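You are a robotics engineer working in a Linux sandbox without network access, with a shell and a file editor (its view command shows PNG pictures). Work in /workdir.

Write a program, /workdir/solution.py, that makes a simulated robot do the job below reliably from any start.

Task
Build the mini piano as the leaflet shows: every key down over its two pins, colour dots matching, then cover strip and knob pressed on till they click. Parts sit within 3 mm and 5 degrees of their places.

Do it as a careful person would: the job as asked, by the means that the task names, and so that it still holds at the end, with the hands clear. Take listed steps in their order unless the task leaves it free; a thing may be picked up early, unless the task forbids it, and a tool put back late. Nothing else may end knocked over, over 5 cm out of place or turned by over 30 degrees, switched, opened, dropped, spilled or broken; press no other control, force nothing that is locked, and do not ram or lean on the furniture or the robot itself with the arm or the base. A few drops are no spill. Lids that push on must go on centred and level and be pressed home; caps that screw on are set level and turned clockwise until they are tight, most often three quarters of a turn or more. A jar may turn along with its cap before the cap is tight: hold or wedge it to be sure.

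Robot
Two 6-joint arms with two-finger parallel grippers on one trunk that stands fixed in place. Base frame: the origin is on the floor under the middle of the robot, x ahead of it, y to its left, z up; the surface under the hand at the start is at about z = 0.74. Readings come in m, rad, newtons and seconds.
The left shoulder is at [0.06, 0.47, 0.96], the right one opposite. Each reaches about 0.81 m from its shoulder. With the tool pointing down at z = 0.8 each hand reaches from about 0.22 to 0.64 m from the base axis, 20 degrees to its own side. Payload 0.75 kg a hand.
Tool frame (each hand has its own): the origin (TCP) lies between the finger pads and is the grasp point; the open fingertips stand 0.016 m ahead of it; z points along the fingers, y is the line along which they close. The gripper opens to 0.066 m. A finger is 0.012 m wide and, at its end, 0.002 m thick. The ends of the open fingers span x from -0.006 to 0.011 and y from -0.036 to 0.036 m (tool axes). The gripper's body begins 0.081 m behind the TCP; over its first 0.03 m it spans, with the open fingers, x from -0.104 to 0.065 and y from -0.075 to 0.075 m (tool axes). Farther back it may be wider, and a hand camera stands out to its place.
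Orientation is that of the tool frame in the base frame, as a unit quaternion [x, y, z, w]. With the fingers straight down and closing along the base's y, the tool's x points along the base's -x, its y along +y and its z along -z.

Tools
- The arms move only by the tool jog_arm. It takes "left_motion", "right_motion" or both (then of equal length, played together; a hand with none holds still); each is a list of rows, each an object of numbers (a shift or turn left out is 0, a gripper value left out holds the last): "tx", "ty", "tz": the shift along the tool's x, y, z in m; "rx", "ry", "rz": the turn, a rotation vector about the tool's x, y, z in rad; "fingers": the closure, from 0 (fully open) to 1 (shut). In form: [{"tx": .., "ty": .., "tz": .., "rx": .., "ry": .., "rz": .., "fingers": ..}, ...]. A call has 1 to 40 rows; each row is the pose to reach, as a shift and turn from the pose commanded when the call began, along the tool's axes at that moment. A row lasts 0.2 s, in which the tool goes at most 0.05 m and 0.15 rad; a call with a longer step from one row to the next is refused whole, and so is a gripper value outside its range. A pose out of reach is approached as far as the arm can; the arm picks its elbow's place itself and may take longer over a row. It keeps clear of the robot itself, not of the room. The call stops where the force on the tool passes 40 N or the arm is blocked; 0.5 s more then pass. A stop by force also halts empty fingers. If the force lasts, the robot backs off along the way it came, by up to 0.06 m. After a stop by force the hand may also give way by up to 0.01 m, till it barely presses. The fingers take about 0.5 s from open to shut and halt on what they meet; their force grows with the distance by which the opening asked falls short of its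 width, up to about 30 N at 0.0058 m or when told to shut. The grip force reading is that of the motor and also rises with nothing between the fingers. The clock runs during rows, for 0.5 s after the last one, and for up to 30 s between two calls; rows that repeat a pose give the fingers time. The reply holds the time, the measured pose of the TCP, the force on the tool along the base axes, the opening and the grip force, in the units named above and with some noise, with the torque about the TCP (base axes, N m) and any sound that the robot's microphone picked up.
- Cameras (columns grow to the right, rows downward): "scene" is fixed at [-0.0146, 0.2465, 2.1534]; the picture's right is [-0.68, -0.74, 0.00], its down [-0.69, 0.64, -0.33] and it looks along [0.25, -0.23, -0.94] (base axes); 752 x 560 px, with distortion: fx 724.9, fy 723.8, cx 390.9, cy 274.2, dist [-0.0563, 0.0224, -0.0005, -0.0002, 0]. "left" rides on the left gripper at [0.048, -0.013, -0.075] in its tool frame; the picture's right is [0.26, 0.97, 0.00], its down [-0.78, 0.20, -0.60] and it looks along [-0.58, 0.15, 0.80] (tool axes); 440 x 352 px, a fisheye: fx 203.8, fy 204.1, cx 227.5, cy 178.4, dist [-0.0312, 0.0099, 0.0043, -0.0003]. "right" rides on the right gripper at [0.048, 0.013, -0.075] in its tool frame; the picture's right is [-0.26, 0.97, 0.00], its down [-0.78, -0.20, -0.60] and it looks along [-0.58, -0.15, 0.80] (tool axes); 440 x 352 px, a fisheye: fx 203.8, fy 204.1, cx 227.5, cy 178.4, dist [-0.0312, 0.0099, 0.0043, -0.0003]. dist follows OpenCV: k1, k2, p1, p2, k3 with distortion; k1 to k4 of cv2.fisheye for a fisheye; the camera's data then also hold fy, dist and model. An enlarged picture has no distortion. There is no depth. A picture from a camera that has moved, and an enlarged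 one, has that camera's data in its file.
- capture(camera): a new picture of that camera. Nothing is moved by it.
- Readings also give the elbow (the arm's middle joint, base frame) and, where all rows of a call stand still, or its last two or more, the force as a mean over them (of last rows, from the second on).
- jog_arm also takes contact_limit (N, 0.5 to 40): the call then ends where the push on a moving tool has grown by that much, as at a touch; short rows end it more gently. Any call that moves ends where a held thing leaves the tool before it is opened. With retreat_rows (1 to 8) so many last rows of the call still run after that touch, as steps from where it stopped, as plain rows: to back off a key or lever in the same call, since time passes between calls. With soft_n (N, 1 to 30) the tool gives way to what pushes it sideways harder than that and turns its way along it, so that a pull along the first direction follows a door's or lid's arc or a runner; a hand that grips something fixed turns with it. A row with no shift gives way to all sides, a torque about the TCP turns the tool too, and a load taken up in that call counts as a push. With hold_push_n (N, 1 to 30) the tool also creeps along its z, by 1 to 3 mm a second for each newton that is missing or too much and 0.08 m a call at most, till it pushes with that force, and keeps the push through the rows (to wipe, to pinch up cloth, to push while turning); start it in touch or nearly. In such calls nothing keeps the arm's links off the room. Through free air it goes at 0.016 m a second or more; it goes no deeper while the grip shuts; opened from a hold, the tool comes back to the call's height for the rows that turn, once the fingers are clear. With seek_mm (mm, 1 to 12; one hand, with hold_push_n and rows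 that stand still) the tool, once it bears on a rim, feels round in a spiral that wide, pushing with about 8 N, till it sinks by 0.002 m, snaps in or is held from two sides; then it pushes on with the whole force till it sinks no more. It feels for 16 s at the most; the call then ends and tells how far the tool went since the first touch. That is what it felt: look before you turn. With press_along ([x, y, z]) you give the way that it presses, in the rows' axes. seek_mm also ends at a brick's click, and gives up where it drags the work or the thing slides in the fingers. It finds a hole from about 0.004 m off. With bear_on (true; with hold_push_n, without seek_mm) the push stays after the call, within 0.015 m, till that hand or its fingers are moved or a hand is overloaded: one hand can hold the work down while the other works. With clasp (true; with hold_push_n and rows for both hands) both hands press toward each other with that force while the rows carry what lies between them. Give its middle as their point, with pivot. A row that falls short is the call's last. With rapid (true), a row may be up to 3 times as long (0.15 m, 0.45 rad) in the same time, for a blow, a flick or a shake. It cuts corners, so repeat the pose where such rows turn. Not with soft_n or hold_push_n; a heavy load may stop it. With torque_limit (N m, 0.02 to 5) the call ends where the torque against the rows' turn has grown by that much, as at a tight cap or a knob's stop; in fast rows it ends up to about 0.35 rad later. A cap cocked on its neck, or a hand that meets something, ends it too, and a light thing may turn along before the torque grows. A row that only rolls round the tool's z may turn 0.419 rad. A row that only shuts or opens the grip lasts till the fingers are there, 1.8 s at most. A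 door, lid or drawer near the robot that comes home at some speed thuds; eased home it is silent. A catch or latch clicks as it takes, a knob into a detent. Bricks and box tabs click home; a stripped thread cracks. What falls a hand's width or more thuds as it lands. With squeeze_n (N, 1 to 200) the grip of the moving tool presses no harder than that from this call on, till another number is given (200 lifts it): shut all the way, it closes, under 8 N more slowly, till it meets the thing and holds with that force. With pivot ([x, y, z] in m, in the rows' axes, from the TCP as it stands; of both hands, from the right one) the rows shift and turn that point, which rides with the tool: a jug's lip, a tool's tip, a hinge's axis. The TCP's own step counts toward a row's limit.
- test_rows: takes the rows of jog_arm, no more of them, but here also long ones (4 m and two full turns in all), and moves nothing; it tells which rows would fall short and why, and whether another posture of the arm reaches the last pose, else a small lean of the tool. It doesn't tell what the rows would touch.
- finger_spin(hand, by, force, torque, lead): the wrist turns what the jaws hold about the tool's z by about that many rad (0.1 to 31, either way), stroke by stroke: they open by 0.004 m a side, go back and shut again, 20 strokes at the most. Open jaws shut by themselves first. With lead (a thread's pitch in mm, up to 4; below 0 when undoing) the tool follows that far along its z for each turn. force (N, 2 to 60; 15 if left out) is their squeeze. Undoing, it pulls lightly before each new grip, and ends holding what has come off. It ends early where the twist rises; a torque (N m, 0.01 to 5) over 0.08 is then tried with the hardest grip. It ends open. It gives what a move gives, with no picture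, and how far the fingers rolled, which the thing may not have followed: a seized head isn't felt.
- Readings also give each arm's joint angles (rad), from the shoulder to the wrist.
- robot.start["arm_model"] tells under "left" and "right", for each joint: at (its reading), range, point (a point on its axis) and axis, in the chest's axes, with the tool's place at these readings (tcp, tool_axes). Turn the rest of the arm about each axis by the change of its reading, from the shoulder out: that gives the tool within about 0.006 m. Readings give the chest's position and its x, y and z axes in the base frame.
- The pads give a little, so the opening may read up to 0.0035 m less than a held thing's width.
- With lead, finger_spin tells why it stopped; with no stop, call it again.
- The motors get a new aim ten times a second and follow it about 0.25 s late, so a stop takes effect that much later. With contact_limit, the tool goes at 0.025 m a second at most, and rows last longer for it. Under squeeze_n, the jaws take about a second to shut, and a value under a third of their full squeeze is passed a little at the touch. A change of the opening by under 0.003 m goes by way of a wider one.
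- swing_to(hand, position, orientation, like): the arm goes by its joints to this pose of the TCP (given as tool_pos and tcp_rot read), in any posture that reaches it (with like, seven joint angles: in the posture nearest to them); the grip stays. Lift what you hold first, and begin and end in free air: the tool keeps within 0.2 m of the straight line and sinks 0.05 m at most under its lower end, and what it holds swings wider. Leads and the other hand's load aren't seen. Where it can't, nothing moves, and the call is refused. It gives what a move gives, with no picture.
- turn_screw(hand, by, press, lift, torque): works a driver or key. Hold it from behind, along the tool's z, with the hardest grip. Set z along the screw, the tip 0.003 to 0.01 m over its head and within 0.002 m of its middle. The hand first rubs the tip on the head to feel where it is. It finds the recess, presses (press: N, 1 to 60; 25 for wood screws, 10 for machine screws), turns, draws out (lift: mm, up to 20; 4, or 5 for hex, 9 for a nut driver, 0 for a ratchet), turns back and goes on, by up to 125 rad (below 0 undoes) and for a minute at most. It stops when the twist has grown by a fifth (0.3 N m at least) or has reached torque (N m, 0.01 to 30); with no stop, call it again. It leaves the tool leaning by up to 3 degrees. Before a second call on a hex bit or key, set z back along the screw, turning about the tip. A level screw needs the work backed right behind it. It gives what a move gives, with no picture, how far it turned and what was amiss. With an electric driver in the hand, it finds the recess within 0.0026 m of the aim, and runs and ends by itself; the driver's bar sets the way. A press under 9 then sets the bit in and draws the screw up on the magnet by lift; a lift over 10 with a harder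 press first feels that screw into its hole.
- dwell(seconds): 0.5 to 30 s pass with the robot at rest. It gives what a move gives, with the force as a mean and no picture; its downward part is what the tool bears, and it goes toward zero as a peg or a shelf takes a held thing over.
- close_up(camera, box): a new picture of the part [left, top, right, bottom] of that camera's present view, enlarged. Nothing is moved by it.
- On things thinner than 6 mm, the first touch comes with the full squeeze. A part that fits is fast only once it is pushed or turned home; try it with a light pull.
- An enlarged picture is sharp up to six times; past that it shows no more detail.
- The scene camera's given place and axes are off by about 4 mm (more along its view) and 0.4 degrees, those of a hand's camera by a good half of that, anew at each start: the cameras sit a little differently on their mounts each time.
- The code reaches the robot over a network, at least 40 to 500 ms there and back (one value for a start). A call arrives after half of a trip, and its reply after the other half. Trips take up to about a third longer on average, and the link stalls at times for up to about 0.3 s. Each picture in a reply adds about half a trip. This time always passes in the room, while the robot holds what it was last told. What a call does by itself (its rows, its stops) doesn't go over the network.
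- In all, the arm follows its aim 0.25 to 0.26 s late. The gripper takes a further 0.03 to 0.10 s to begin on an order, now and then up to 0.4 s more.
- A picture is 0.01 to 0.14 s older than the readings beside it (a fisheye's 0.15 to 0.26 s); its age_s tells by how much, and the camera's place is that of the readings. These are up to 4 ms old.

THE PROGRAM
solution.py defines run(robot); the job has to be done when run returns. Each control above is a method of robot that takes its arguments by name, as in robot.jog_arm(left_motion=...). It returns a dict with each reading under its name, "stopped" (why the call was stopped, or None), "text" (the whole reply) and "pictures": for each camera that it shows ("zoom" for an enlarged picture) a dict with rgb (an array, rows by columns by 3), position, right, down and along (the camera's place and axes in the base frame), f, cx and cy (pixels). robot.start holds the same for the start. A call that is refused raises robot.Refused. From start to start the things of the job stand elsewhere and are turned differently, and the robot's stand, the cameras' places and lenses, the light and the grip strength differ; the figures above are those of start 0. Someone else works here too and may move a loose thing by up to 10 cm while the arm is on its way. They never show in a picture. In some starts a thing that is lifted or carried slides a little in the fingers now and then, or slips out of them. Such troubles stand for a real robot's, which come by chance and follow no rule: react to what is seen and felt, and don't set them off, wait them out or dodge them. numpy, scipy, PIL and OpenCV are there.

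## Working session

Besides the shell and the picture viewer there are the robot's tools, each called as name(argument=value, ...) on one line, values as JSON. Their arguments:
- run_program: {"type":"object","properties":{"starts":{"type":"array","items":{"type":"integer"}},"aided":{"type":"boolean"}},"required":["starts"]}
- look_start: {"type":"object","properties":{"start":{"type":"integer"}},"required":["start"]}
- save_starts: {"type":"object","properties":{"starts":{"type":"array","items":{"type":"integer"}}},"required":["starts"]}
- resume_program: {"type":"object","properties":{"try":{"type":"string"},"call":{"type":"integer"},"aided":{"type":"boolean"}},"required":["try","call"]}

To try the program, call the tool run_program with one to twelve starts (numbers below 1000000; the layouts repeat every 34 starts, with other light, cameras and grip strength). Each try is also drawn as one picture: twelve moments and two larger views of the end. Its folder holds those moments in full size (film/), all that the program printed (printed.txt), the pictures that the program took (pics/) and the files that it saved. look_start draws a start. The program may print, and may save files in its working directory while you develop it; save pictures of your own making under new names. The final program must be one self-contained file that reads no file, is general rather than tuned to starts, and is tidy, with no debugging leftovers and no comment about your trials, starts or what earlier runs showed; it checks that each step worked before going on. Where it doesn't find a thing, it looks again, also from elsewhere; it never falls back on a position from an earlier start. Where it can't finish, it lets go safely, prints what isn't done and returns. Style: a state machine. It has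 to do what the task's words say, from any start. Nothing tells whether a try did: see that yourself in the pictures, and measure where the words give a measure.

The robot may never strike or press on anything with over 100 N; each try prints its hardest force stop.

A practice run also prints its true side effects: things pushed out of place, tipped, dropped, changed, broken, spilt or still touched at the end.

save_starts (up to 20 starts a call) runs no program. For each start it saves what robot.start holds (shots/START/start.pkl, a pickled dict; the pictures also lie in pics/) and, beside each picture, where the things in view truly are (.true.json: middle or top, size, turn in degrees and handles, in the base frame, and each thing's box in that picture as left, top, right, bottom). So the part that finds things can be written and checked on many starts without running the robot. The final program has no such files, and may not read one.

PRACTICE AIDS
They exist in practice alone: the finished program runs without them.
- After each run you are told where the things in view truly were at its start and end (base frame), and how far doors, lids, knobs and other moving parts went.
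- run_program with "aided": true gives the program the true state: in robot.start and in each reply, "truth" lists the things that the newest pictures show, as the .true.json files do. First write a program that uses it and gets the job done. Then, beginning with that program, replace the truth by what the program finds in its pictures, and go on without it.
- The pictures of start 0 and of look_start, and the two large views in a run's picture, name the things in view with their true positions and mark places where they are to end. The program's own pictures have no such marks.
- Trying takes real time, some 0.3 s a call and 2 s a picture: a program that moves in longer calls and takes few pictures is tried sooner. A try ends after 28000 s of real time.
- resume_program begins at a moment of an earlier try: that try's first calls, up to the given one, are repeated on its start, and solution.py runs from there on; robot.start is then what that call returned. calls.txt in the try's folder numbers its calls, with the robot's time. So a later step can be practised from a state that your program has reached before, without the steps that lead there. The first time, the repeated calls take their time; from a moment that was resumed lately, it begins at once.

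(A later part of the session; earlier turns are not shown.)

```bash
cd /workdir; cat src/65_survey.py src/55_bench.py; cat build.py; cat tails/dev.py
```

```text
# ---------------------------------------------------------------- taking stock of the table

FRAME_PATTERN = ([(-78, 78, 81, 126), (-78, 78, -126, -111), (72, 80, -110, 80)], [(-55, 30, -95, 65)],
                 [(-78, 78, 140, 150), (-78, 78, -150, -140), (94, 104, -120, 120)])
ON_TABLE = (0.01, 0.01, 0.001, 0.004, 0.004, 0.1)
NEAR_TABLE = (0.01, 0.01, 0.004, 0.008, 0.008, 0.1)
ON_PIANO = (0.01, 0.01, 0.002, 0.1, 0.1, 0.1)
OVER_PIANO, CLOSE_BY = (0.16, 0.16, 0, 0, 0, 0.2), (0.004, 0.004, 0, 0, 0, 0.06)
FLIP = pose(about(2, np.pi))


def headings(rests, count):
    return [turn @ rest for rest in rests for turn in pose(about(2, np.arange(count) * 2 * np.pi / count))]


def fallen_key(key):
    """The poses of a key on its sole or top, and those on its sides."""
    return headings(key.rests[0:4:2], 2), headings(key.rests[1:4:2], 2)


def large_patches(mask, area):
    count, labels, stats, _ = cv2.connectedComponentsWithStats(mask.astype(np.uint8))
    return [labels == i for i in range(1, count) if stats[i, cv2.CC_STAT_AREA] * CELL ** 2 > area]


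class Survey:
    """Finds things in one picture. `enlarge`, if given, makes a closer picture of a box of it."""

    def __init__(self, bench, view, camera, covers, enlarge=None):
        self.bench, self.view, self.camera, self.covers, self.enlarge = bench, view, camera, covers, enlarge
        self.top = TopView(view, camera, 15 * MM, covers)

    def closer(self, point):
        """The best picture to be had of a point, and that camera's pose."""
        if self.enlarge is None:
            return self.view, self.camera
        local = apply(inverse(self.camera), point)
        half = np.array([0.26, 0.195]) * self.view.f[0] / np.linalg.norm(local)
        middle = np.clip(self.view.pixels(local), half, self.view.size - 1 - half)
        view = self.enlarge(np.r_[middle - half, middle + half].round().astype(int).tolist())
        return view, view.T

    def measure(self, view, camera, shape, poses, span=12 * MM):
        """The share and the pose of the best fit near any of the poses."""
        covers = [planes @ inverse(self.camera) @ camera for planes in self.covers]
        spread = ON_TABLE if self.enlarge else NEAR_TABLE
        fit = best_of(search(view, shape, inverse(camera) @ T, swapped((span, span, 0, 0, 0, 0.1), 2, T[2, :3]),
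                             swapped(spread, 2, T[2, :3]), covers) for T in poses)
        in_sight = len(seen_edges(view, shape, fit.T)[0])
        return fit.share * min(1, 1.8 * fit.count / (in_sight + 1)), camera @ fit.T

    def find_frame(self):
        red = TopView(self.view, self.camera, 40 * MM, self.covers).red()
        for spot in islice(peaks(red, FRAME_PATTERN, np.arange(48) * np.pi / 24, 0.25, (100, 100)), 3):
            view, camera = self.closer(spot[:3, 3])
            share, T = self.measure(view, camera, self.bench.piano(), [spot @ shift(*-FRAME_MIDDLE[:2])], 0.015)
            if share > 0.5:
                self.bench.frame = level(T)
                self.bench.first_sight = self.bench.first_sight or (view, inverse(camera) @ T)
                return True
        return False

    def table(self):
        """The bare table round the frame."""
        wide = cv2.morphologyEx((self.top.bare & (self.bench.fixed == 0)).astype(np.uint8), cv2.MORPH_OPEN, disc(0.015))
        patches = [patch for patch in large_patches(wide, 0.002) if MAP_XY[patch, 0].max() > self.bench.frame[0, 3] - 0.12]
        return np.any(patches + [footprint(self.bench.frame_corners())], 0)

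    def map_surroundings(self):
        """Enters the walls to the right and behind, and the leaflets that lean back on the table."""
        top, bench = self.top, self.bench
        table = MAP_XY[self.table()]
        walls = (MAP_XY[..., 1] < table[:, 1].min()) | (MAP_XY[..., 0] > table[:, 0].max())
        bench.fixed = np.maximum(bench.fixed, 1.0 * (walls & top.seen))
        bench.right_end = min(bench.right_end, table[:, 1].min() + 0.01)
        paper = ((top.light > 0.25) & (top.tint < 0.3) & top.seen & ~walls).astype(np.float32)
        for patch in large_patches(cv2.blur(paper, (24, 24)) > 0.42, 0.015):
            sheet = footprint(MAP_XY[patch])
            if not (sheet & footprint(bench.frame_corners())).any():
                behind = np.cumsum(sheet, 0) > 0
                bench.fixed = np.maximum(bench.fixed, np.minimum(0.26, 1.6 * CELL * np.cumsum(behind, 0)))

    def candidates(self, feature, pattern, yaws, least, apart, most):
        """Likely spots that lie in the open, and not where a part is already known to be."""
        bench = self.bench
        shut = (bench.fixed > BASE_PLATE_HEIGHT) | footprint(bench.frame_corners())
        shut |= np.linalg.norm(MAP_XY - bench.frame[:2, 3], axis=-1) > 0.65
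        for part in bench.missing():
            if part.pose is not None:
                shut |= grown(footprint(apply(part.pose, part.corners)), 6 * MM) > 0
        border = grid(np.linspace(-1, 1, 9), (-1, 1), [0]) * (pattern[0][0][1], pattern[1][0][3], 0) * MM
        spots = islice(peaks(feature * ~shut, pattern, yaws, least, apart), 4 * most + 4)
        return islice((spot for spot in spots if self.top.bare[cells(*spread_out(spot, border)[:2])].mean() > 0.35
                       and not bench.is_false(spot[:3, 3])), 2 * most + 2)

    def find_by_dots(self, wanted, looks):
        found = []
        for spot in self.candidates(*looks, len(wanted)):
            view, camera = self.closer(spot[:3, 3])
            index, dot = read_dot(view, inverse(camera) @ spot)
            for key in [key for key in wanted if key.index == index]:
                T = spot @ shift(*dot[:2]) @ (FLIP if dot[0] > 0 else SAME) @ place_mm(109, -head_offset(index), 0)
                found.append((*self.measure(view, camera, key.shape, [T], 6 * MM), key))
            if sum(share > 0.7 for share, _, _ in found) >= len(wanted):
                break
        for share, T, key in sorted(found, key=lambda item: item[0]):
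            if share > 0.55:
                key.pose = key.settled(T)

    def find_alike(self, wanted, looks, least_share, *lies):
        """Gives the best places found to parts of one kind, from left to right.

        Each of the `lies` lists poses, about a spot, with much the same outline.
        """
        part, found = wanted[0], []
        for spot in self.candidates(*looks, len(wanted)):
            view, camera = self.closer(spot[:3, 3])
            found.append(max((self.measure(view, camera, part.shape, spot @ poses) for poses in lies),
                             key=lambda item: item[0]))
            if sum(share > 0.8 for share, _ in found) >= len(wanted):
                break
        best = []
        known = [other.pose for other in self.bench.missing() if other.step == part.step and other.pose is not None]
        for share, T in sorted(found, key=lambda item: -item[0]):
            gaps = [np.linalg.norm(apply(T - other, part.middle)) for other in best + known]
            if share > least_share and min(gaps, default=1) > 0.018:
                best.append(T)
        for part, T in zip(wanted, sorted(best[:len(wanted)], key=lambda T: -T[1, 3])):
            part.pose = part.settled(T)

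    def novelty(self, view, camera):
        """A measure for outlines: the share that is borne out, but by no known part, nor by the empty frame."""
        bench, unknown = self.bench, np.ones(view.size[::-1], np.float32)
        known = [(part.shape, part.pose) for part in bench.missing() if part.pose is not None]
        for shape, T in known + [(bench.piano(), bench.frame)]:
            T = inverse(camera) @ self.measure(view, camera, shape, [T])[1]
            uv, normal = edge_pixels(view, T, *seen_edges(view, shape, T))
            strokes = uv[:, None] + normal[:, None, ::-1] * [(-6, 6), (6, -6)]
            cv2.polylines(unknown, list(strokes.round().astype(np.int32)), False, 0, 3)
        first_view, to_first = bench.first_sight[0], bench.first_sight[1] @ inverse(T)

        def share(shape, T):
            seen = seen_edges(view, shape, T)
            new = borne_out(view, T, seen) & ~borne_out(first_view, to_first @ T, seen, 2)
            return np.mean(new * sample(unknown, view.pixels(apply(T, seen[1]))[None])[0])
        return share

    def find_on_piano(self, part):
        """Looks for a fallen part on or against the frame."""
        bench, middle = self.bench, self.bench.frame @ shift(*FRAME_MIDDLE)
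        view, camera = self.closer(middle[:3, 3])
        novelty, on_frame, most = self.novelty(view, camera), footprint(bench.frame_corners()), 0.48
        for T in middle @ headings(part.rests[[0, 2, 4]] if isinstance(part, Knob) else part.rests[:4], 12):
            far, near, spread = (swapped(ranges, 2, T[2, :3]) for ranges in (OVER_PIANO, CLOSE_BY, ON_PIANO))
            for guess in self.camera @ likely_poses(self.view, part.shape, inverse(self.camera) @ T, far, (), part.middle):
                if (footprint(apply(guess, part.corners)) & on_frame).any():
                    fit = search(view, part.shape, inverse(camera) @ guess, near, spread)
                    share = novelty(part.shape, fit.T) if fit.share > most else 0
                    if share > most and not bench.is_false(apply(camera @ fit.T, part.middle)):
                        most, part.pose = share, camera @ fit.T
        if part.pose is not None and np.hypot(*apply(bench.frame @ part.seat - part.pose, part.middle)[:2]) < 6 * MM:
            part.pose = bench.frame @ part.seat

    def find_parts(self):
        """Looks for the parts whose places are not known. Those that have been handled may lie toppled."""
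        top, bench = self.top, self.bench
        if self.enlarge:
            bench.seen |= top.seen
            bench.bare[top.seen] = self.table()[top.seen]
        else:
            bench.bare |= self.table() & top.seen & ~bench.seen
        unfound = lambda kind: [part for part in bench.unfound() if isinstance(part, kind)]
        if keys := unfound(WhiteKey):
            self.find_by_dots(keys, top.white_bars())
        for key in [key for key in unfound(WhiteKey) if key.handlings]:
            self.find_alike([key], top.white_bars(), 0.65, *fallen_key(key))
        for cover in unfound(Cover):
            self.find_alike([cover], top.red_bars(), 0.5, cover.rests)
        for knob in unfound(Knob):
            self.find_alike([knob], top.white_spots(), 0.7, knob.rests[:1])
            if knob.handlings and knob.pose is None:
                self.find_alike([knob], top.dark_spots(), 0.75, knob.rests[2:3], headings(knob.rests[4:], 16))
        if keys := unfound(BlackKey):
            lies = fallen_key(keys[0]) if any(key.handlings for key in keys) else [headings(keys[0].rests[:1], 2)]
            self.find_alike(keys, top.dark_bars(), 0.7, *lies)
        for part in [part for part in bench.unfound() if part.handlings and self.enlarge]:
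            self.find_on_piano(part)
        for part in bench.missing():
            if part.pose is not None:
                bench.right_end = min(bench.right_end, apply(part.pose, part.corners)[:, 1].min() - 0.07)
# ---------------------------------------------------------------- the table and what is in the way

FRAME_MIDDLE = np.array([-56.5, 15.0, 20.0]) * MM
FRAME_BLOCKS = ([(-137, 24, -112, 142, 0, 6), (-137, 24, 95, 142, 0, 46), (-137, 24, -112, -95, 0, 46),
                 (-137, -125, -96, 96, 0, 26), (15, 24, -96, 96, 0, 36)]
                + [(x - 9, x + 9, -96, 96, 0, 20) for x in (0, -65, -103)]
                + [(x - 2, x + 2, -90, 90, 0, top) for x, top in ((0, 42), (-65, 30), (-103, 30))]
                + [(x - 3, x + 3, y - 3, y + 3, 0, 57) for x, y in STUDS + [SHAFT]])
BASE_PLATE_X, BASE_PLATE_HEIGHT = 0.178, 0.07
FINGER_POINTS = np.array([(x * (5 + 0.33 * up), side * (0.01 + out * (2 + 0.48 * up)), -up)
                          for up in (0, 8, 18, 32, 45, 56, 66) for x in (-1, 0, 1)
                          for side in (-1, 1) for out in (0, 1) if out or up < 40]) * MM
CAMERA_OUTLINE = [(65, -110), (64, -85), (47, -85), (-43, -93), (-60, -100), (-76, -102), (-92, -103), (-109, -105),
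                  (-117, -121), (-124, -137), (-82, -166)]
BODY_POINTS = np.array([(x, y, -86) for x in (-28, 2, 33) for y in np.linspace(-79, 79, 9) if x != 2 or abs(y) > 60]
                       + [(x, y, z) for x, z in CAMERA_OUTLINE for y in (-30, -10, 10, 30)]
                       + rectangle(-50, 50, -50, 50, -200)) * MM


def hand_points(opening):
    """Points on the outside of the hand, from between its fingertips."""
    return np.r_[FINGER_POINTS + np.sign(FINGER_POINTS) * (0, opening / 2, 0), BODY_POINTS]


def spread_out(T, points):
    """The x, y and z of many points at many poses."""
    rows = np.moveaxis(T[..., :3, :], -2, 0)
    flat = rows.reshape(-1, 4).astype(np.float32) @ np.c_[points, np.ones(len(points))].T.astype(np.float32)
    return flat.reshape(rows.shape[:-1] + (len(points),))


def cells(x, y):
    return tuple(np.clip((value - float(corner)) / CELL + 0.5, 0, size - 1).astype(np.int32)
                 for value, corner, size in zip((x, y), MAP_CORNER, MAP_SIZE))


def footprint(corners):
    mask = np.zeros(MAP_SIZE, np.uint8)
    cv2.fillConvexPoly(mask, cv2.convexHull(np.stack(cells(*corners.T[:2])[::-1], -1)), 1)
    return mask > 0


def disc(width):
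    return cv2.getStructuringElement(cv2.MORPH_ELLIPSE, (round(width / CELL) | 1,) * 2)


def grown(image, by):
    return cv2.dilate(image.astype(np.float32), disc(2 * by))


def clearance(heights, T, points):
    """How far the lowest of the points, at each pose, stays over a map of heights."""
    batches = (spread_out(some, points) for some in np.array_split(T.reshape(-1, 4, 4), len(T) // 4000 + 1))
    return np.concatenate([(z - heights[cells(x, y)]).min(-1) for x, y, z in batches]) - TABLE_Z


class Bench:
    """What is known of the table: the frame, the parts, what else stands up, and where it is bare.

    All beyond `right_end`, the least y at which the table is known to go on, is taken for wall.
    `first_sight` is a picture of the empty frame, with the frame's pose in that camera.
    """

    def __init__(self):
        self.parts = make_parts()
        self.frame, self.empty_frame, self.first_sight = None, frame_shape(), None
        self.fixed = np.where(MAP_XY[..., 0] < BASE_PLATE_X - 5 * MM, BASE_PLATE_HEIGHT, 0.0)
        self.seen, self.bare = np.zeros(MAP_SIZE, bool), np.zeros(MAP_SIZE, bool)
        self.false_spots = []
        self.right_end = -0.58

    def frame_corners(self):
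        return apply(self.frame, np.array(sum(box(*FRAME_BLOCKS[0]), [])) * MM)

    def piano(self, without=None):
        """The frame's shape with the parts fitted so far."""
        shape = self.empty_frame
        for part in self.parts:
            if part.placed and part is not without:
                shape = shape.join(part.shape, part.seat, 0.3)
        return shape

    def crowded_side(self, part):
        """For a white key with just one white neighbour, the sign of y on that side; else zero."""
        keys = [key for key in self.parts if isinstance(key, WhiteKey)]
        return sum(part.index - key.index for key in keys
                   if part in keys and key.placed and abs(part.index - key.index) == 1)

    def is_false(self, spot):
        return any(np.hypot(*(point - spot)[:2]) < 0.02 for point in self.false_spots)

    def missing(self):
        return [part for part in self.parts if not part.placed]

    def unfound(self):
        return [part for part in self.missing() if part.pose is None]

    def due(self):
        """The parts of the leaflet's next step."""
        return [part for part in self.missing() if part.step == self.missing()[0].step]

    def bare_without(self, part):
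        """The bare table once a part, and its shadow, are gone."""
        return self.bare | (grown(footprint(apply(part.pose, part.corners)), 0.015) > 0) & (self.fixed == 0)

    def without(self, part):
        bench = copy(self)
        bench.parts, bench.bare = [other for other in self.parts if other is not part], self.bare_without(part)
        return bench

    def heights(self, without=None, frame=True, margin=2.5 * MM):
        things = [apply(part.pose, part.corners) for part in self.missing()
                  if part is not without and part.pose is not None]
        if frame and self.frame is not None:
            things += [apply(self.frame, np.array(sum(box(*block), [])) * MM) for block in FRAME_BLOCKS]
            things += [apply(self.frame @ part.seat, part.corners) for part in self.parts if part.placed]
        heights = np.where(MAP_XY[..., 1] < self.right_end, 1.0, self.fixed)
        for corners in things:
            np.maximum(heights, corners[:, 2].max() - TABLE_Z, out=heights, where=footprint(corners))
        return grown(heights, margin)
import sys,glob
parts=[open(f).read().strip('\n') for f in sorted(glob.glob('/workdir/src/*.py'))]
text='\n\n\n'.join(parts)+'\n'
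open('/workdir/dev/lib.py','w').write(text)
for t in sys.argv[1:]: text+='\n\n'+open(t).read()
open('/workdir/solution.py','w').write(text)
compile(text,'solution.py','exec')
import pickle,time,traceback,functools
np.set_printoptions(precision=1,suppress=True,linewidth=200)
_T=open('trace.txt','w');LOG=[];FITS=[];_now=[0]
def tr(*a): _T.write('[%d] %.0fs '%(len(LOG)-1,_now[0])+' '.join(map(str,a))+'\n');_T.flush()
_print=print
def print(*a):
    tr('##',*a)
    if not str(a[0]).endswith((', seat',', relay',', drag','fingers.')): _print(str(a[0])[:110])
def _small(r): return {a:({c:{**p,'rgb':cv2.imencode('.jpg',np.asarray(p['rgb']),[1,97])[1]} for c,p in b.items()} if a=='pictures' and b else b) for a,b in r.items()}
class Rec:
    def __init__(s,robot): s.robot=robot;s.start=robot.start;s.Refused=robot.Refused
    def __getattr__(s,n):
        def f(**k):
            r=getattr(s.robot,n)(**k); LOG.append((n,k,_small(r)));_now[0]=r.get('t',_now[0])
            x=[l for l in r.get('text','').split('\n') if l.startswith(('heard','stopped')) or 'short by' in l]
            if x and n!='test_rows': tr('!!',x)
            return r
        return f
_vi=View.__init__
def _vi2(s,p): _vi(s,p);s.index=len(LOG)-1
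View.__init__=_vi2
_search=search
def search(view,*a,**k):
    f=_search(view,*a,**k)
    if hasattr(f,'uv'): FITS.append((view.index,f.uv.astype(np.float32),f.matched,f.T,f.share))
    return f
def _wrap(cls,name,post):
    g=getattr(cls,name)
    @functools.wraps(g)
    def f(s,*a,**k):
        pre={n:getattr(s,n,None) for n in ('held','part_here','frame_here','errors','mount','q')};r=g(s,*a,**k);post(s,r,pre,*a);return r
    setattr(cls,name,f)
def _tw(a,b): return twist_between(a,b)*1e3
_wrap(Builder,'sight',lambda s,f,p,*a:tr(' sight %.2f/%d'%(f.share,f.count),_tw(s.part_here,s.arm.camera()@f.T),'tip',s.plan and (inverse(s.arm.camera()@f.T)@s.arm.tip()-s.plan.grip)[:3,3]*1e3))
_wrap(Builder,'follow_load',lambda s,f,p,*a:tr(' load %.2f/%d'%(f.share,f.count),_tw(p['held'],s.held),'at',inverse(s.held)[:3,3]*1e3,'w %.1f'%(s.arm.opening*1e3)))
_wrap(Builder,'follow_frame',lambda s,f,p,*a:tr(' frame %.2f/%d'%(f.share,f.count),_tw(p['frame_here'],s.arm.camera()@f.T)))
_wrap(Builder,'hole_errors',lambda s,e,p,*a:tr(' ERR',None if e is None else e.ravel()*1e3))
_wrap(Arm,'find_fingertips',lambda s,e,p,*a:tr(' tips',e,_tw(inverse(p['mount']),inverse(s.mount))))
_wrap(Arm,'calibrate',lambda s,e,p,q,f,T,*a:tr(' cal %.2f'%f.share,_tw(T,s.tip(q,p['errors'])@s.mount@f.T),'->',_tw(T,s.tip(q)@s.mount@f.T)))
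_ref=refutes
def refutes(view,shape,new,old,covers):
    a,b=support(view,shape,new.T,old.T,covers),support(view,shape,old.T,new.T,covers)
    if a>3 or old.share<.6: tr('  rival %d:%d %.2f:%.2f'%(a,b,new.share,old.share),_tw(old.T,new.T))
    return _ref(view,shape,new,old,covers)
MOVES=[]
_wrap(Arm,'move_joints',lambda s,e,p,goal,*a:MOVES.append((len(LOG)-1,s.side,p['q'],goal,s.q)))
_wrap(Survey,'find_parts',lambda s,e,p:tr(' unfound',[q.name for q in s.bench.unfound()]))
_wrap(Survey,'measure',lambda s,e,p,v,c,sh,*a:tr('   meas %d %.2f'%(len(sh.edges),e[0]),e[1][:2,3]*1e3))
def _state(s,r,p):
    if r: tr('->',r.__name__,*(['cost %.1f grip'%s.plan.cost,s.plan.grip[:3,3]*1e3,'z',s.plan.grip[:3,2]*10,'x',np.sign(s.plan.grip[0,0]),'src',s.plan.source[:2,3]*1e3,'goal',s.plan.goal[:2,3]*1e3] if r.__name__=='approach' else []))
    if r and HOOK: HOOK(s,r)
HOOK=None
STATES='survey choose approach grasp drag set_down put_back check_spot line_up find_frame_again lower press release check_seat recover inspect right_part unstick finish'.split()
for _n in [n for n in STATES if hasattr(Builder,n)]: _wrap(Builder,_n,_state)
def _dump(robot):
    L=LOG
    pickle.dump((robot.start,L),open('log.pkl','wb'));pickle.dump(FITS,open('fits.pkl','wb'));pickle.dump(MOVES,open('moves.pkl','wb'))
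MOST_TROUBLES=12
def _guard(name):
    g=getattr(Builder,name)
    @functools.wraps(g)
    def f(s):
        try: return g(s)
        except (Trouble,s.robot.Refused): raise
        except Exception as e:
            tr('CRASH',traceback.format_exc());s.troubles+=4;raise Trouble('CRASH '+repr(e))
    setattr(Builder,name,f)
for _n in [n for n in STATES if hasattr(Builder,n)]: _guard(_n)
def run(robot):
    try: Builder(Rec(robot)).run()
    except Exception: _print(''.join(traceback.format_exc().splitlines(True)[-7:]))
    _print('t %.0f cpu %.0f calls %d mem %d'%(_now[0],time.process_time(),len(LOG),__import__('resource').getrusage(0).ru_maxrss/1e3));_dump(robot)
```

```bash
cd /workdir; cat src/35_parts.py src/60_planner.py src/70_moves.py
```

```text
# ---------------------------------------------------------------- parts

GRIP = np.dtype([('tip', float, (4, 4)), ('opening', float), ('cost', float)])
FINGER_PLAY = 12.0
KEY_LEANS = [-0.42, -0.28, -0.12, 0.12, 0.28, 0.42]
WIDE_LEANS = [-0.95, -0.8, -0.68, -0.55] + KEY_LEANS + [0.55, 0.68]
TURNING_LEANS = [0.55, 0.68, 0.8]
SLANTS = grid([-0.42, -0.28, -0.14, 0, 0.14, 0.28, 0.42], [-0.45, -0.25, 0, 0.25, 0.45])
SLIGHT_SLANTS = SLANTS[np.abs(SLANTS[:, 0]) < 0.3]


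def place_mm(x, y, z):
    return shift(x * MM, y * MM, z * MM)


def grips_along(places, y, width, top, leans, floor=9.0, slants=((0, 0),)):
    """Grips across a part that lies along x, in millimetres, with the fingertips down to `floor`.

    A slant rolls the hand about the part's length and skews it about the upright, to reach farther.
    """
    x, yaw, lean, slant = grid(places, (0, np.pi), leans, np.arange(len(slants))).T
    roll, skew = np.array(slants, float)[slant.astype(int)].T
    opening = width + FINGER_PLAY + 12 * np.abs(skew) + 1.5 * (top - floor - 4) * np.abs(roll)
    z = floor + 5.2 * np.abs(lean) + (opening / 2 - 4) * np.abs(roll)
    grips = np.zeros(len(x), GRIP)
    grips['tip'] = pose(about(2, skew) @ about(0, roll), np.c_[x, np.full_like(x, y), z] * MM) @ hand_down(
        (0, 0, 0), yaw, lean)
    grips['opening'] = opening * MM
    grips['cost'] = 2 * lean ** 2 + 5 * np.abs(roll) + 5 * np.abs(skew)
    return grips


def turned_grips(grips, T):
    grips['tip'] = T @ grips['tip']
    return grips


def grips_all_round(places, width, height, leans, slants=((0, 0),), quarters=range(4)):
    """Grips from the top, the sides and the sole of a bar that lies along x."""
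    return [turned_grips(grips_along(places, 0, (width, height)[quarter % 2], 7, leans, -2.5, slants),
                         place_mm(0, 0, height / 2) @ pose(about(0, quarter * np.pi / 2))) for quarter in quarters]


class Part:
    """A loose part.

    `seat` is its place in the frame, `holes` what must meet the pins, `turns` its symmetry.
    `rests` are the ways it can lie: upright, on a side, on its top, on the other side, and on its front end.
    `grips` serve to fit it, `spare_grips` to move it on the table, `turning_grips` to right it when toppled.
    `stages` are the heights over its seat at which it is lined up on the way down, `engaged` those under
    which its holes are on their pins, and `guard` that under which its neighbours leave the fingertips no room.
    """

    turns = np.eye(4)[None]
    clicks = False
    guard = 0.0

    def __init__(self, name, step, shape, seat, holes, bounds, grips, spare_grips, turning_grips=()):
        self.name, self.step, self.shape, self.seat = name, step, shape, seat
        self.holes = np.array(holes, float) * MM
        self.corners = np.array(sum(box(*bounds), [])) * MM
        self.middle = self.corners.mean(0)
        self.length, self.width, self.height = np.ptp(self.corners, axis=0)
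        self.spine = self.middle + np.linspace(-1, 1, 9)[:, None] * ((self.length - self.width) / 2 + 4 * MM, 0, 0)
        self.rests = np.array([shift(*-self.middle[:2])] + [
            self.resting(R) for R in (*about(0, np.arange(1, 4) * np.pi / 2), about(1, -np.pi / 2)) if turning_grips])
        self.grips, self.spare_grips = grips, np.concatenate(spare_grips)
        self.turning_grips = np.concatenate([grips[:0], *turning_grips])
        for some in (self.spare_grips, self.turning_grips):
            some['cost'] += 12 * np.abs(some['tip'][:, 0, 3] - self.middle[0])
        self.pose, self.placed, self.handlings = None, False, 0

    def resting(self, R):
        """The pose, over the table under its middle, into which the part settles when turned by R."""
        faces = ConvexHull((self.shape.edges['point'] - self.middle) @ R.T).equations
        face = faces[np.argmax(faces[:, 2] / faces[:, 3])]
        return pose(turn_matrix(np.cross(UP, face[:3])) @ R, -face[3] * UP) @ shift(*-self.middle)

    def rest_at(self, T):
        return self.rests[np.argmax(self.rests[:, 2, :3] @ T[2, :3])]

    def settled(self, T):
        return level(T, self.rest_at(T))

    def turns_at(self, T):
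        """Its symmetries about the upright."""
        return self.turns if np.all(np.abs(T[..., 2, 2]) > 0.5) else self.turns[:1]

    def top_at(self, T):
        return apply(T, self.corners)[..., 2].max(-1)

    def distrust(self, tip):
        """Makes grips like a failed one dearer."""
        for grips in (self.grips, self.spare_grips, self.turning_grips):
            grips['cost'] += 1.5 * likeness(grips['tip'], tip, 0.4, 0.03)


class BlackKey(Part):
    stages, engaged = np.array([27, 13, 2]) * MM, np.array([16, 6.5]) * MM

    def __init__(self, slot):
        super().__init__('black key', 0, black_shape(), place_mm(0, SLOT_Y[slot], RAIL_Z),
                         [(0, 0, 0), (-65, 0, 0)], (-82, 12, -6, 6, 0, 27),
                         grips_along([-45], 0, 12, 27, KEY_LEANS),
                         [grips_along([-74, -60, -45, -28], 0, 12, 27, WIDE_LEANS, 6, SLANTS),
                          grips_along([-68, -50, -30], 0, 12, 27, WIDE_LEANS, 17, grid([-0.14, 0, 0.14], [0])),
                          grips_along([-10, 4], 0, 12, 16, WIDE_LEANS, 4, SLANTS)],
                         grips_all_round([-10], 12, 16, TURNING_LEANS)
                         + grips_all_round([-10, 4], 12, 16, KEY_LEANS, SLIGHT_SLANTS)
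                         + [turned_grips(grips_along([0], 0, 54, 27, [-0.95, -0.8, 0.68], 18),
                                         place_mm(-51, 0, 0) @ pose(about(2, np.pi / 2)))])


class WhiteKey(Part):
    stages, engaged = np.array([31, 18.5, 9]) * MM, np.array([18, 13.5]) * MM

    def __init__(self, index):
        y, head, tail = head_offset(index), 23.5 - KEY_GAP, SLOT_WIDTH[WHITE_SLOTS[index]] - KEY_GAP
        super().__init__(list(DOTS)[index] + ' key', 1 if index < 3 else 2, white_shape(index),
                         place_mm(0, SLOT_Y[WHITE_SLOTS[index]], RAIL_Z), [(0, 0, 0), (-103, y, 0)],
                         (-123, 12, y - head / 2, y + head / 2, 0, KEY_HEIGHT),
                         grips_along([-94], y, head, 16, KEY_LEANS),
                         [grips_along([-114, -94], y, head, 16, WIDE_LEANS, 4, SLANTS),
                          grips_along([-62, -42, -20, 3], 0, tail, 16, WIDE_LEANS, 4, SLANTS)],
                         grips_all_round([-18, -6], tail, 16, TURNING_LEANS)
                         + grips_all_round([-68, -42, -10], tail, 16, KEY_LEANS, SLIGHT_SLANTS))
        self.index = index
        self.guard = (CHEEK_Z - RAIL_Z if index in (0, 7) else KEY_HEIGHT) * MM


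class Cover(Part):
    stages, engaged = np.array([22, 13, 4]) * MM, 7 * MM
    turns = pose(about(2, [0, np.pi]))
    clicks = True

    def __init__(self):
        super().__init__('cover strip', 3, cover_shape(),
                         place_mm(STUDS[0][0], 0, CHEEK_Z - COVER_LIP) @ pose(about(2, np.pi / 2)),
                         [(y, 0, COVER_LIP) for _, y in STUDS], (-112, 112, -21, 21, 0, 18),
                         grips_along([0], 0, 42, 18, [-0.3, -0.15, 0, 0.15, 0.3], 9.5),
                         [grips_along([-60, -30, 0, 30, 60], 0, 42, 18, WIDE_LEANS, 4, grid([-0.2, 0, 0.2], [0]))])


class Knob(Part):
    stages, engaged = np.array([21, 13, 5]) * MM, 7.5 * MM
    turns = pose(about(2, np.arange(16) * np.pi / 8))
    clicks = True

    def __init__(self):
        super().__init__('knob', 4, knob_shape(), place_mm(*SHAFT, CHEEK_Z), [(0, 0, 0)], (-11, 11, -11, 11, 0, 18),
                         grips_along([0], 0, 22, 18, KEY_LEANS + [0], 8),
                         [grips_along([0], 0, 22, 18, WIDE_LEANS, 5),
                          grips_along([0], 0, 22, 18, np.arange(-7, 8) / 10, 7, grid(np.arange(-2, 3) * 0.14, [0]))],
                         grips_all_round([0], 22, 18, [-0.95, -0.8, 0, 0.68], quarters=(0, 2)))


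def make_parts():
    """The parts in the leaflet's order."""
    return [BlackKey(slot) for slot in BLACK_SLOTS] + [WhiteKey(i) for i in range(8)] + [Cover(), Knob()]
# ---------------------------------------------------------------- choosing arms, grips and spots

HOVER, DEEPEST_GRIP = 0.06, 0.035
RELAY_COST, DETOUR_COST = 3.0, 7.0
MOST_HANDLINGS = 9
HAND_BALLS = np.array([(x, side * y, z, radius) for side in (1, -1) for x, y, z, radius
                       in ((-90, 10, -130, 47), (-10, 40, -105, 54), (25, 20, -110, 55))]) * MM


def base_gaps(arm, q, points):
    """How far points of the hand stay off the robot's base plate, as the robot itself reckons."""
    x, _, z = spread_out(arm.shoulder @ forward(q) @ TCP_TO_TIP, points)
    return np.hypot(np.maximum(0, x - BASE_PLATE_X), np.maximum(0, z - TABLE_Z - BASE_PLATE_HEIGHT))


def from_above(T, top):
    """Whether the fingers point well down, and end near the top of the part."""
    return (T[..., 2, 2] < -0.5) & (top - T[..., 2, 3] < DEEPEST_GRIP)


def strain(arm, T, able=True):
    """How awkward it is for an arm to come down to poses; infinite where it cannot."""
    cost = np.full(T.shape[:-2], np.inf)
    wrist = T[..., :3, 3] - T[..., :3, 2] * (WRIST_TO_TCP + TCP_TO_TIP[2, 3])
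    near = np.linalg.norm(wrist - arm.shoulder[:3, 3], axis=-1) < 0.63
    near &= able
    low, high = arm.solve(T[near]), arm.solve(shift(z=HOVER) @ T[near])
    able = arm.allows(low, 1) & arm.allows(high, 1)
    near[near], low, high = able, low[able], high[able]
    over = lambda value, easy, span: np.maximum(0, (value - easy) / span) ** 2
    some = over(-high[:, 2], -0.95, 0.4) + over(-low[:, 4], -0.55, 0.3) + over(np.abs(low[:, 5]), 2.75, 0.25)
    close = T[near][:, 0, 3] < BASE_PLATE_X + 0.2
    room = (base_gaps(arm, low[close], HAND_BALLS[:, :3]) - HAND_BALLS[:, 3]).min(-1)
    able = (room > -8 * MM) & (base_gaps(arm, low[close], hand_points(FULL_OPENING)).min(-1) > 1 * MM)
    some[close] += np.where(able, over(-room, -4 * MM, 5 * MM), np.inf)
    for refused in arm.refused:
        some += 5 * likeness(forward(low), refused, 0.15, 0.05)
    cost[near] = some
    return cost


def grip_costs(arm, part, where, grips, heights):
    """For each of the part's poses and each grip: the least cost over its symmetries, and the tip's pose."""
    T = where[..., None, None, :, :] @ (part.turns_at(where) @ grips['tip'][:, None])
    cost = strain(arm, T, from_above(T, part.top_at(where)[..., None, None])) + grips['cost'][:, None]
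    for opening in np.unique(grips['opening']):
        able = np.isfinite(cost) & (grips['opening'] == opening)[:, None]
        room = clearance(heights, T[able], hand_points(opening))
        cost[able] += np.where(room > 1 * MM, np.maximum(0, 1 - room / (4 * MM)), np.inf)
    best = cost.argmin(-1)[..., None]
    return np.take_along_axis(cost, best, -1)[..., 0], np.take_along_axis(T, best[..., None, None], -3)[..., 0, :, :]


class Plan:
    """An arm brings a part from `source` to `goal`. The `way` is 'seat', 'relay' or 'drag'."""

    def __init__(self, cost, way, arm, part, grip, take, put):
        self.cost, self.way, self.arm, self.part = cost, way, arm, part
        self.grip, self.opening = grip['tip'].copy(), grip['opening']
        self.source, self.goal = take @ inverse(self.grip), put @ inverse(self.grip)


def seat_costs(bench, arm, part, grips):
    cost, T = grip_costs(arm, part, bench.frame @ part.seat, grips, bench.heights(part, frame=False))
    poor_view = isinstance(part, BlackKey) & (grips['tip'][:, 0, 0] < 0)
    return 2 * cost - grips['cost'] + 0.7 * poor_view, T


def direct_plans(bench, arms, part):
    for arm in arms:
        take_cost, take = grip_costs(arm, part, part.pose, part.grips, bench.heights(part))
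        put_cost, put = seat_costs(bench, arm, part, part.grips)
        best = np.argmin(take_cost + put_cost)
        yield Plan(take_cost[best] + put_cost[best], 'seat', arm, part, part.grips[best], take[best], put[best])


def spare_room(bench, part, spots):
    """How much bare table there is round the part at each of the poses."""
    free = bench.bare_without(part) & (bench.heights(part, margin=0) == 0)
    room = cv2.distanceTransform(free.astype(np.uint8), cv2.DIST_L2, 5) * CELL
    return room[cells(*spread_out(spots, part.spine)[:2])].min(-1) - part.width / 2


def onward_costs(bench, arms, part, spots):
    """The cost of getting the part from each of the spots to its seat."""
    heights = bench.heights(part)
    return np.min([(grip_costs(arm, part, spots, part.grips, heights)[0]
                    + np.minimum(seat_costs(bench, arm, part, part.grips)[0], DETOUR_COST)).min(-1)
                   for arm in arms], 0)


class Relay:
    """Free spots on the table, off points to `avoid`, from which a part can go on for less than `most_cost`.

    It goes on from upright to its seat, or from another `rest` with one of the `next_grips`.
    """

    def __init__(self, bench, arms, part, most_cost=np.inf, avoid=(), rest=None, next_grips=None):
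        self.part, self.heights = part, bench.heights(part)
        x, y = bench.frame[:2, 3]
        rest = part.rests[0] if rest is None else rest
        yaws = np.arange(24 // len(part.turns_at(rest))) * np.pi / 12
        spots = upright(*grid(np.arange(0.22, x + 0.17, 0.018), y + np.arange(-0.33, 0.45, 0.018), yaws).T) @ rest
        for point in avoid:
            spots = spots[np.linalg.norm(apply(spots, part.spine) - point, axis=-1).min(-1) > 0.075]
        room = spare_room(bench, part, spots)
        spots, room = spots[room > 9 * MM], room[room > 9 * MM]
        if next_grips is None:
            costs = onward_costs(bench, arms, part, spots)
        else:
            costs = np.min([grip_costs(arm, part, spots, next_grips, self.heights)[0] for arm in arms], (0, -1))
        worthwhile = costs < most_cost
        self.spots, self.costs = spots[worthwhile], (costs + np.maximum(0, 2 - room / (10 * MM)))[worthwhile]

    def plans(self, arm, grips, take, take_cost):
        """The best plan, if any, for an arm that takes the part with one of the grips."""
        if len(grips) and len(self.spots):
            put_cost, put = grip_costs(arm, self.part, self.spots, grips, self.heights)
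            way = np.linalg.norm(put[..., :3, 3] - take[:, :3, 3], axis=-1)
            cost = RELAY_COST + self.costs[:, None] + put_cost - grips['cost'] + take_cost + 2 * way
            spot, grip = np.unravel_index(cost.argmin(), cost.shape)
            yield Plan(cost[spot, grip], 'relay', arm, self.part, grips[grip], take[grip], put[spot, grip])


def relay_plans(arms, relay, grips):
    part = relay.part
    for arm in arms:
        cost, take = grip_costs(arm, part, part.pose, grips, relay.heights)
        kinds = (grips['tip'][:, 0, [0, 2, 3]] / (9, 0.4, 0.06) + (0.5, 0, 0)).round()
        order = np.argsort(cost)[:np.isfinite(cost).sum()]
        few = order[np.sort(np.unique(kinds[order], axis=0, return_index=True)[1])[:12]]
        yield from relay.plans(arm, grips[few], take[few], cost[few])


def righting_plans(bench, arms, part):
    """Plans that turn a toppled part upright, or else stand it on end, or else move it to where that can be done."""
    suited = lambda grips, rest: grips[from_above(rest @ grips['tip'], part.top_at(rest))]
    next_grips = None
    for count, rest in enumerate((part.rests[0], part.rests[-1], part.rest_at(part.pose)), 1):
        grips = suited(part.turning_grips, rest)
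        if next_grips is None or len(next_grips := suited(next_grips, rest)):
            yield from relay_plans(arms, Relay(bench, arms, part, rest=rest, next_grips=next_grips), grips)
        next_grips = grips
        next_grips['cost'] += count * (RELAY_COST + 1)


def drag_plans(bench, arms, part):
    """Plans that slide a flat part, under the open fingertips, out of a place where it cannot be gripped."""
    y, yaw, lean = grid(np.array([-0.3, 0, 0.3]) * part.width, [-np.pi / 2, np.pi / 2], np.arange(-2, 3) / 4).T
    grips = np.zeros(len(y), GRIP)
    grips['tip'] = hand_down(np.c_[0 * y, y, part.height + 5.2 * MM * np.abs(lean)], yaw, lean)
    grips['opening'], grips['cost'] = FULL_OPENING, np.abs(lean) + 30 * np.abs(y)
    moves = grid(np.arange(-0.08, 0.081, 0.004), np.arange(-0.2, 0.21, 0.025), [-0.16, -0.08, 0, 0.08, 0.16])
    path = upright(*np.moveaxis(np.r_[part.pose[:2, 3], yaw_of(part.pose)] + moves * [[[0.6]], [[1]]], -1, 0))
    free = (spare_room(bench, part, path) > [[0], [5 * MM]]).all(0)
    spots = path[1, free]
    onward = np.max([onward_costs(bench, arms, part, shift(x * MM) @ spots) for x in (-4, -2, 0, 2, 4)], 0)
    onward += np.linalg.norm(moves[free] * (10, 10, 3), axis=1)
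    for arm in arms if free.any() else ():
        take_cost, take = grip_costs(arm, part, part.pose, grips, bench.heights(part))
        grip = take_cost.argmin()
        put = spots @ inverse(part.pose) @ take[grip]
        cost = RELAY_COST + 1 + take_cost[grip] + onward + strain(arm, put)
        yield Plan(cost.min(), 'drag', arm, part, grips[grip], take[grip], put[cost.argmin()])


def cheapest(plans):
    return min((plan for plan in plans if np.isfinite(plan.cost)), key=lambda plan: plan.cost, default=None)


def next_plan(bench, arms, parts):
    """A plan for one of the parts; those that can go straight to their seats come first."""
    direct = [list(direct_plans(bench, arms, part)) for part in parts]
    for plan in filter(None, map(cheapest, direct)):
        if plan.cost < RELAY_COST + 1:
            return plan
    for part, plans in zip(parts, direct):
        if part.pose[2, 2] > 0.7:
            as_it_lies = onward_costs(bench, arms, part, part.pose[None])[0]
            plans += relay_plans(arms, Relay(bench, arms, part, as_it_lies - 1), part.spare_grips)
        elif len(part.turning_grips):
            plans += righting_plans(bench, arms, part)
        if isinstance(part, Cover):
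            plans += drag_plans(bench, arms, part)
        if cheapest(plans):
            return cheapest(plans)
    return None


def clearing_plans(bench, arms, parts):
    """Plans that take another loose part out of the way, where that opens a way for one of the parts."""
    for other in bench.missing():
        if other.pose is not None and other.handlings < MOST_HANDLINGS:
            freed = next_plan(bench.without(other), arms, [part for part in parts if part is not other])
            if freed is not None:
                avoid = np.r_[apply(freed.source, freed.part.spine), apply(freed.goal, freed.part.spine)]
                yield from relay_plans(arms, Relay(bench, arms, other, avoid=avoid), other.spare_grips)
# ---------------------------------------------------------------- getting about

LOOK_RAY = np.array([-np.sin(0.26), 0, np.cos(0.26)])
TRAVEL_ROOM = 0.025


def travel(bench, arm, T, load=None, held=None, **how):
    """Takes the hand to T over whatever is on the table, with a part `load` at pose `held` in it."""
    start, goal, points = arm.q, arm.posture(T), hand_points(FULL_OPENING)
    if load is not None:
        points = np.r_[points, apply(held, load.corners), apply(held, (load.corners + load.middle * (1, 0, 0)) / 2)]
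    heights = bench.heights(load, margin=0.012)
    room = lambda q: clearance(heights, arm.tip(q), points).min()
    needed = min(TRAVEL_ROOM, room(start), room(goal)) - 4 * MM
    up, down = arm.raised(start, 0.05), arm.raised(goal, 0.05)
    middle = (start + goal) / 2
    middle[1:5] = backward(hand_down((0.36, 0, -0.02), np.pi))[1:5]
    best, most = None, -np.inf
    for stops in ([], [up], [down], [up, down], [up, middle, down]):
        postures = [start] + stops + [goal]
        least = min(room(route(a, b, 0.02)) for a, b in zip(postures, postures[1:]))
        if least > most:
            best, most = stops, least
        if least > needed:
            break
    for q in best:
        arm.move_joints(q, exact=False, opening=how.get('opening'))
    arm.move_joints(goal, **how)


def viewpoints(bench, arm, point, nearest):
    """Poses from which the hand's camera has a point in plain view, and a cost for each."""
    yaw, lean, distance = grid(np.arange(16) * np.pi / 8, [-0.7, -0.5, -0.3, -0.1, 0.1, 0.3, 0.5],
                               nearest + np.array([0, 0.04, 0.09, 0.15])).T
    T = hand_down((0, 0, 0), yaw, lean)
    T[:, :3, 3] = point - (T[:, :3, :3] @ (arm.mount[:3, 3] + distance[:, None] * LOOK_RAY)[..., None])[..., 0]
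    q = arm.solve(T)
    able = arm.allows(q, 3) & (clearance(bench.heights(margin=0.035), T, hand_points(FULL_OPENING)) > 0.05)
    able &= T[:, 0, 3] > BASE_PLATE_X + 0.06
    steepness = -(T[:, :3, :3] @ LOOK_RAY)[:, 2]
    return T, np.where(able, 10 * (distance - nearest) + 3 * (1 - steepness), np.inf)
```

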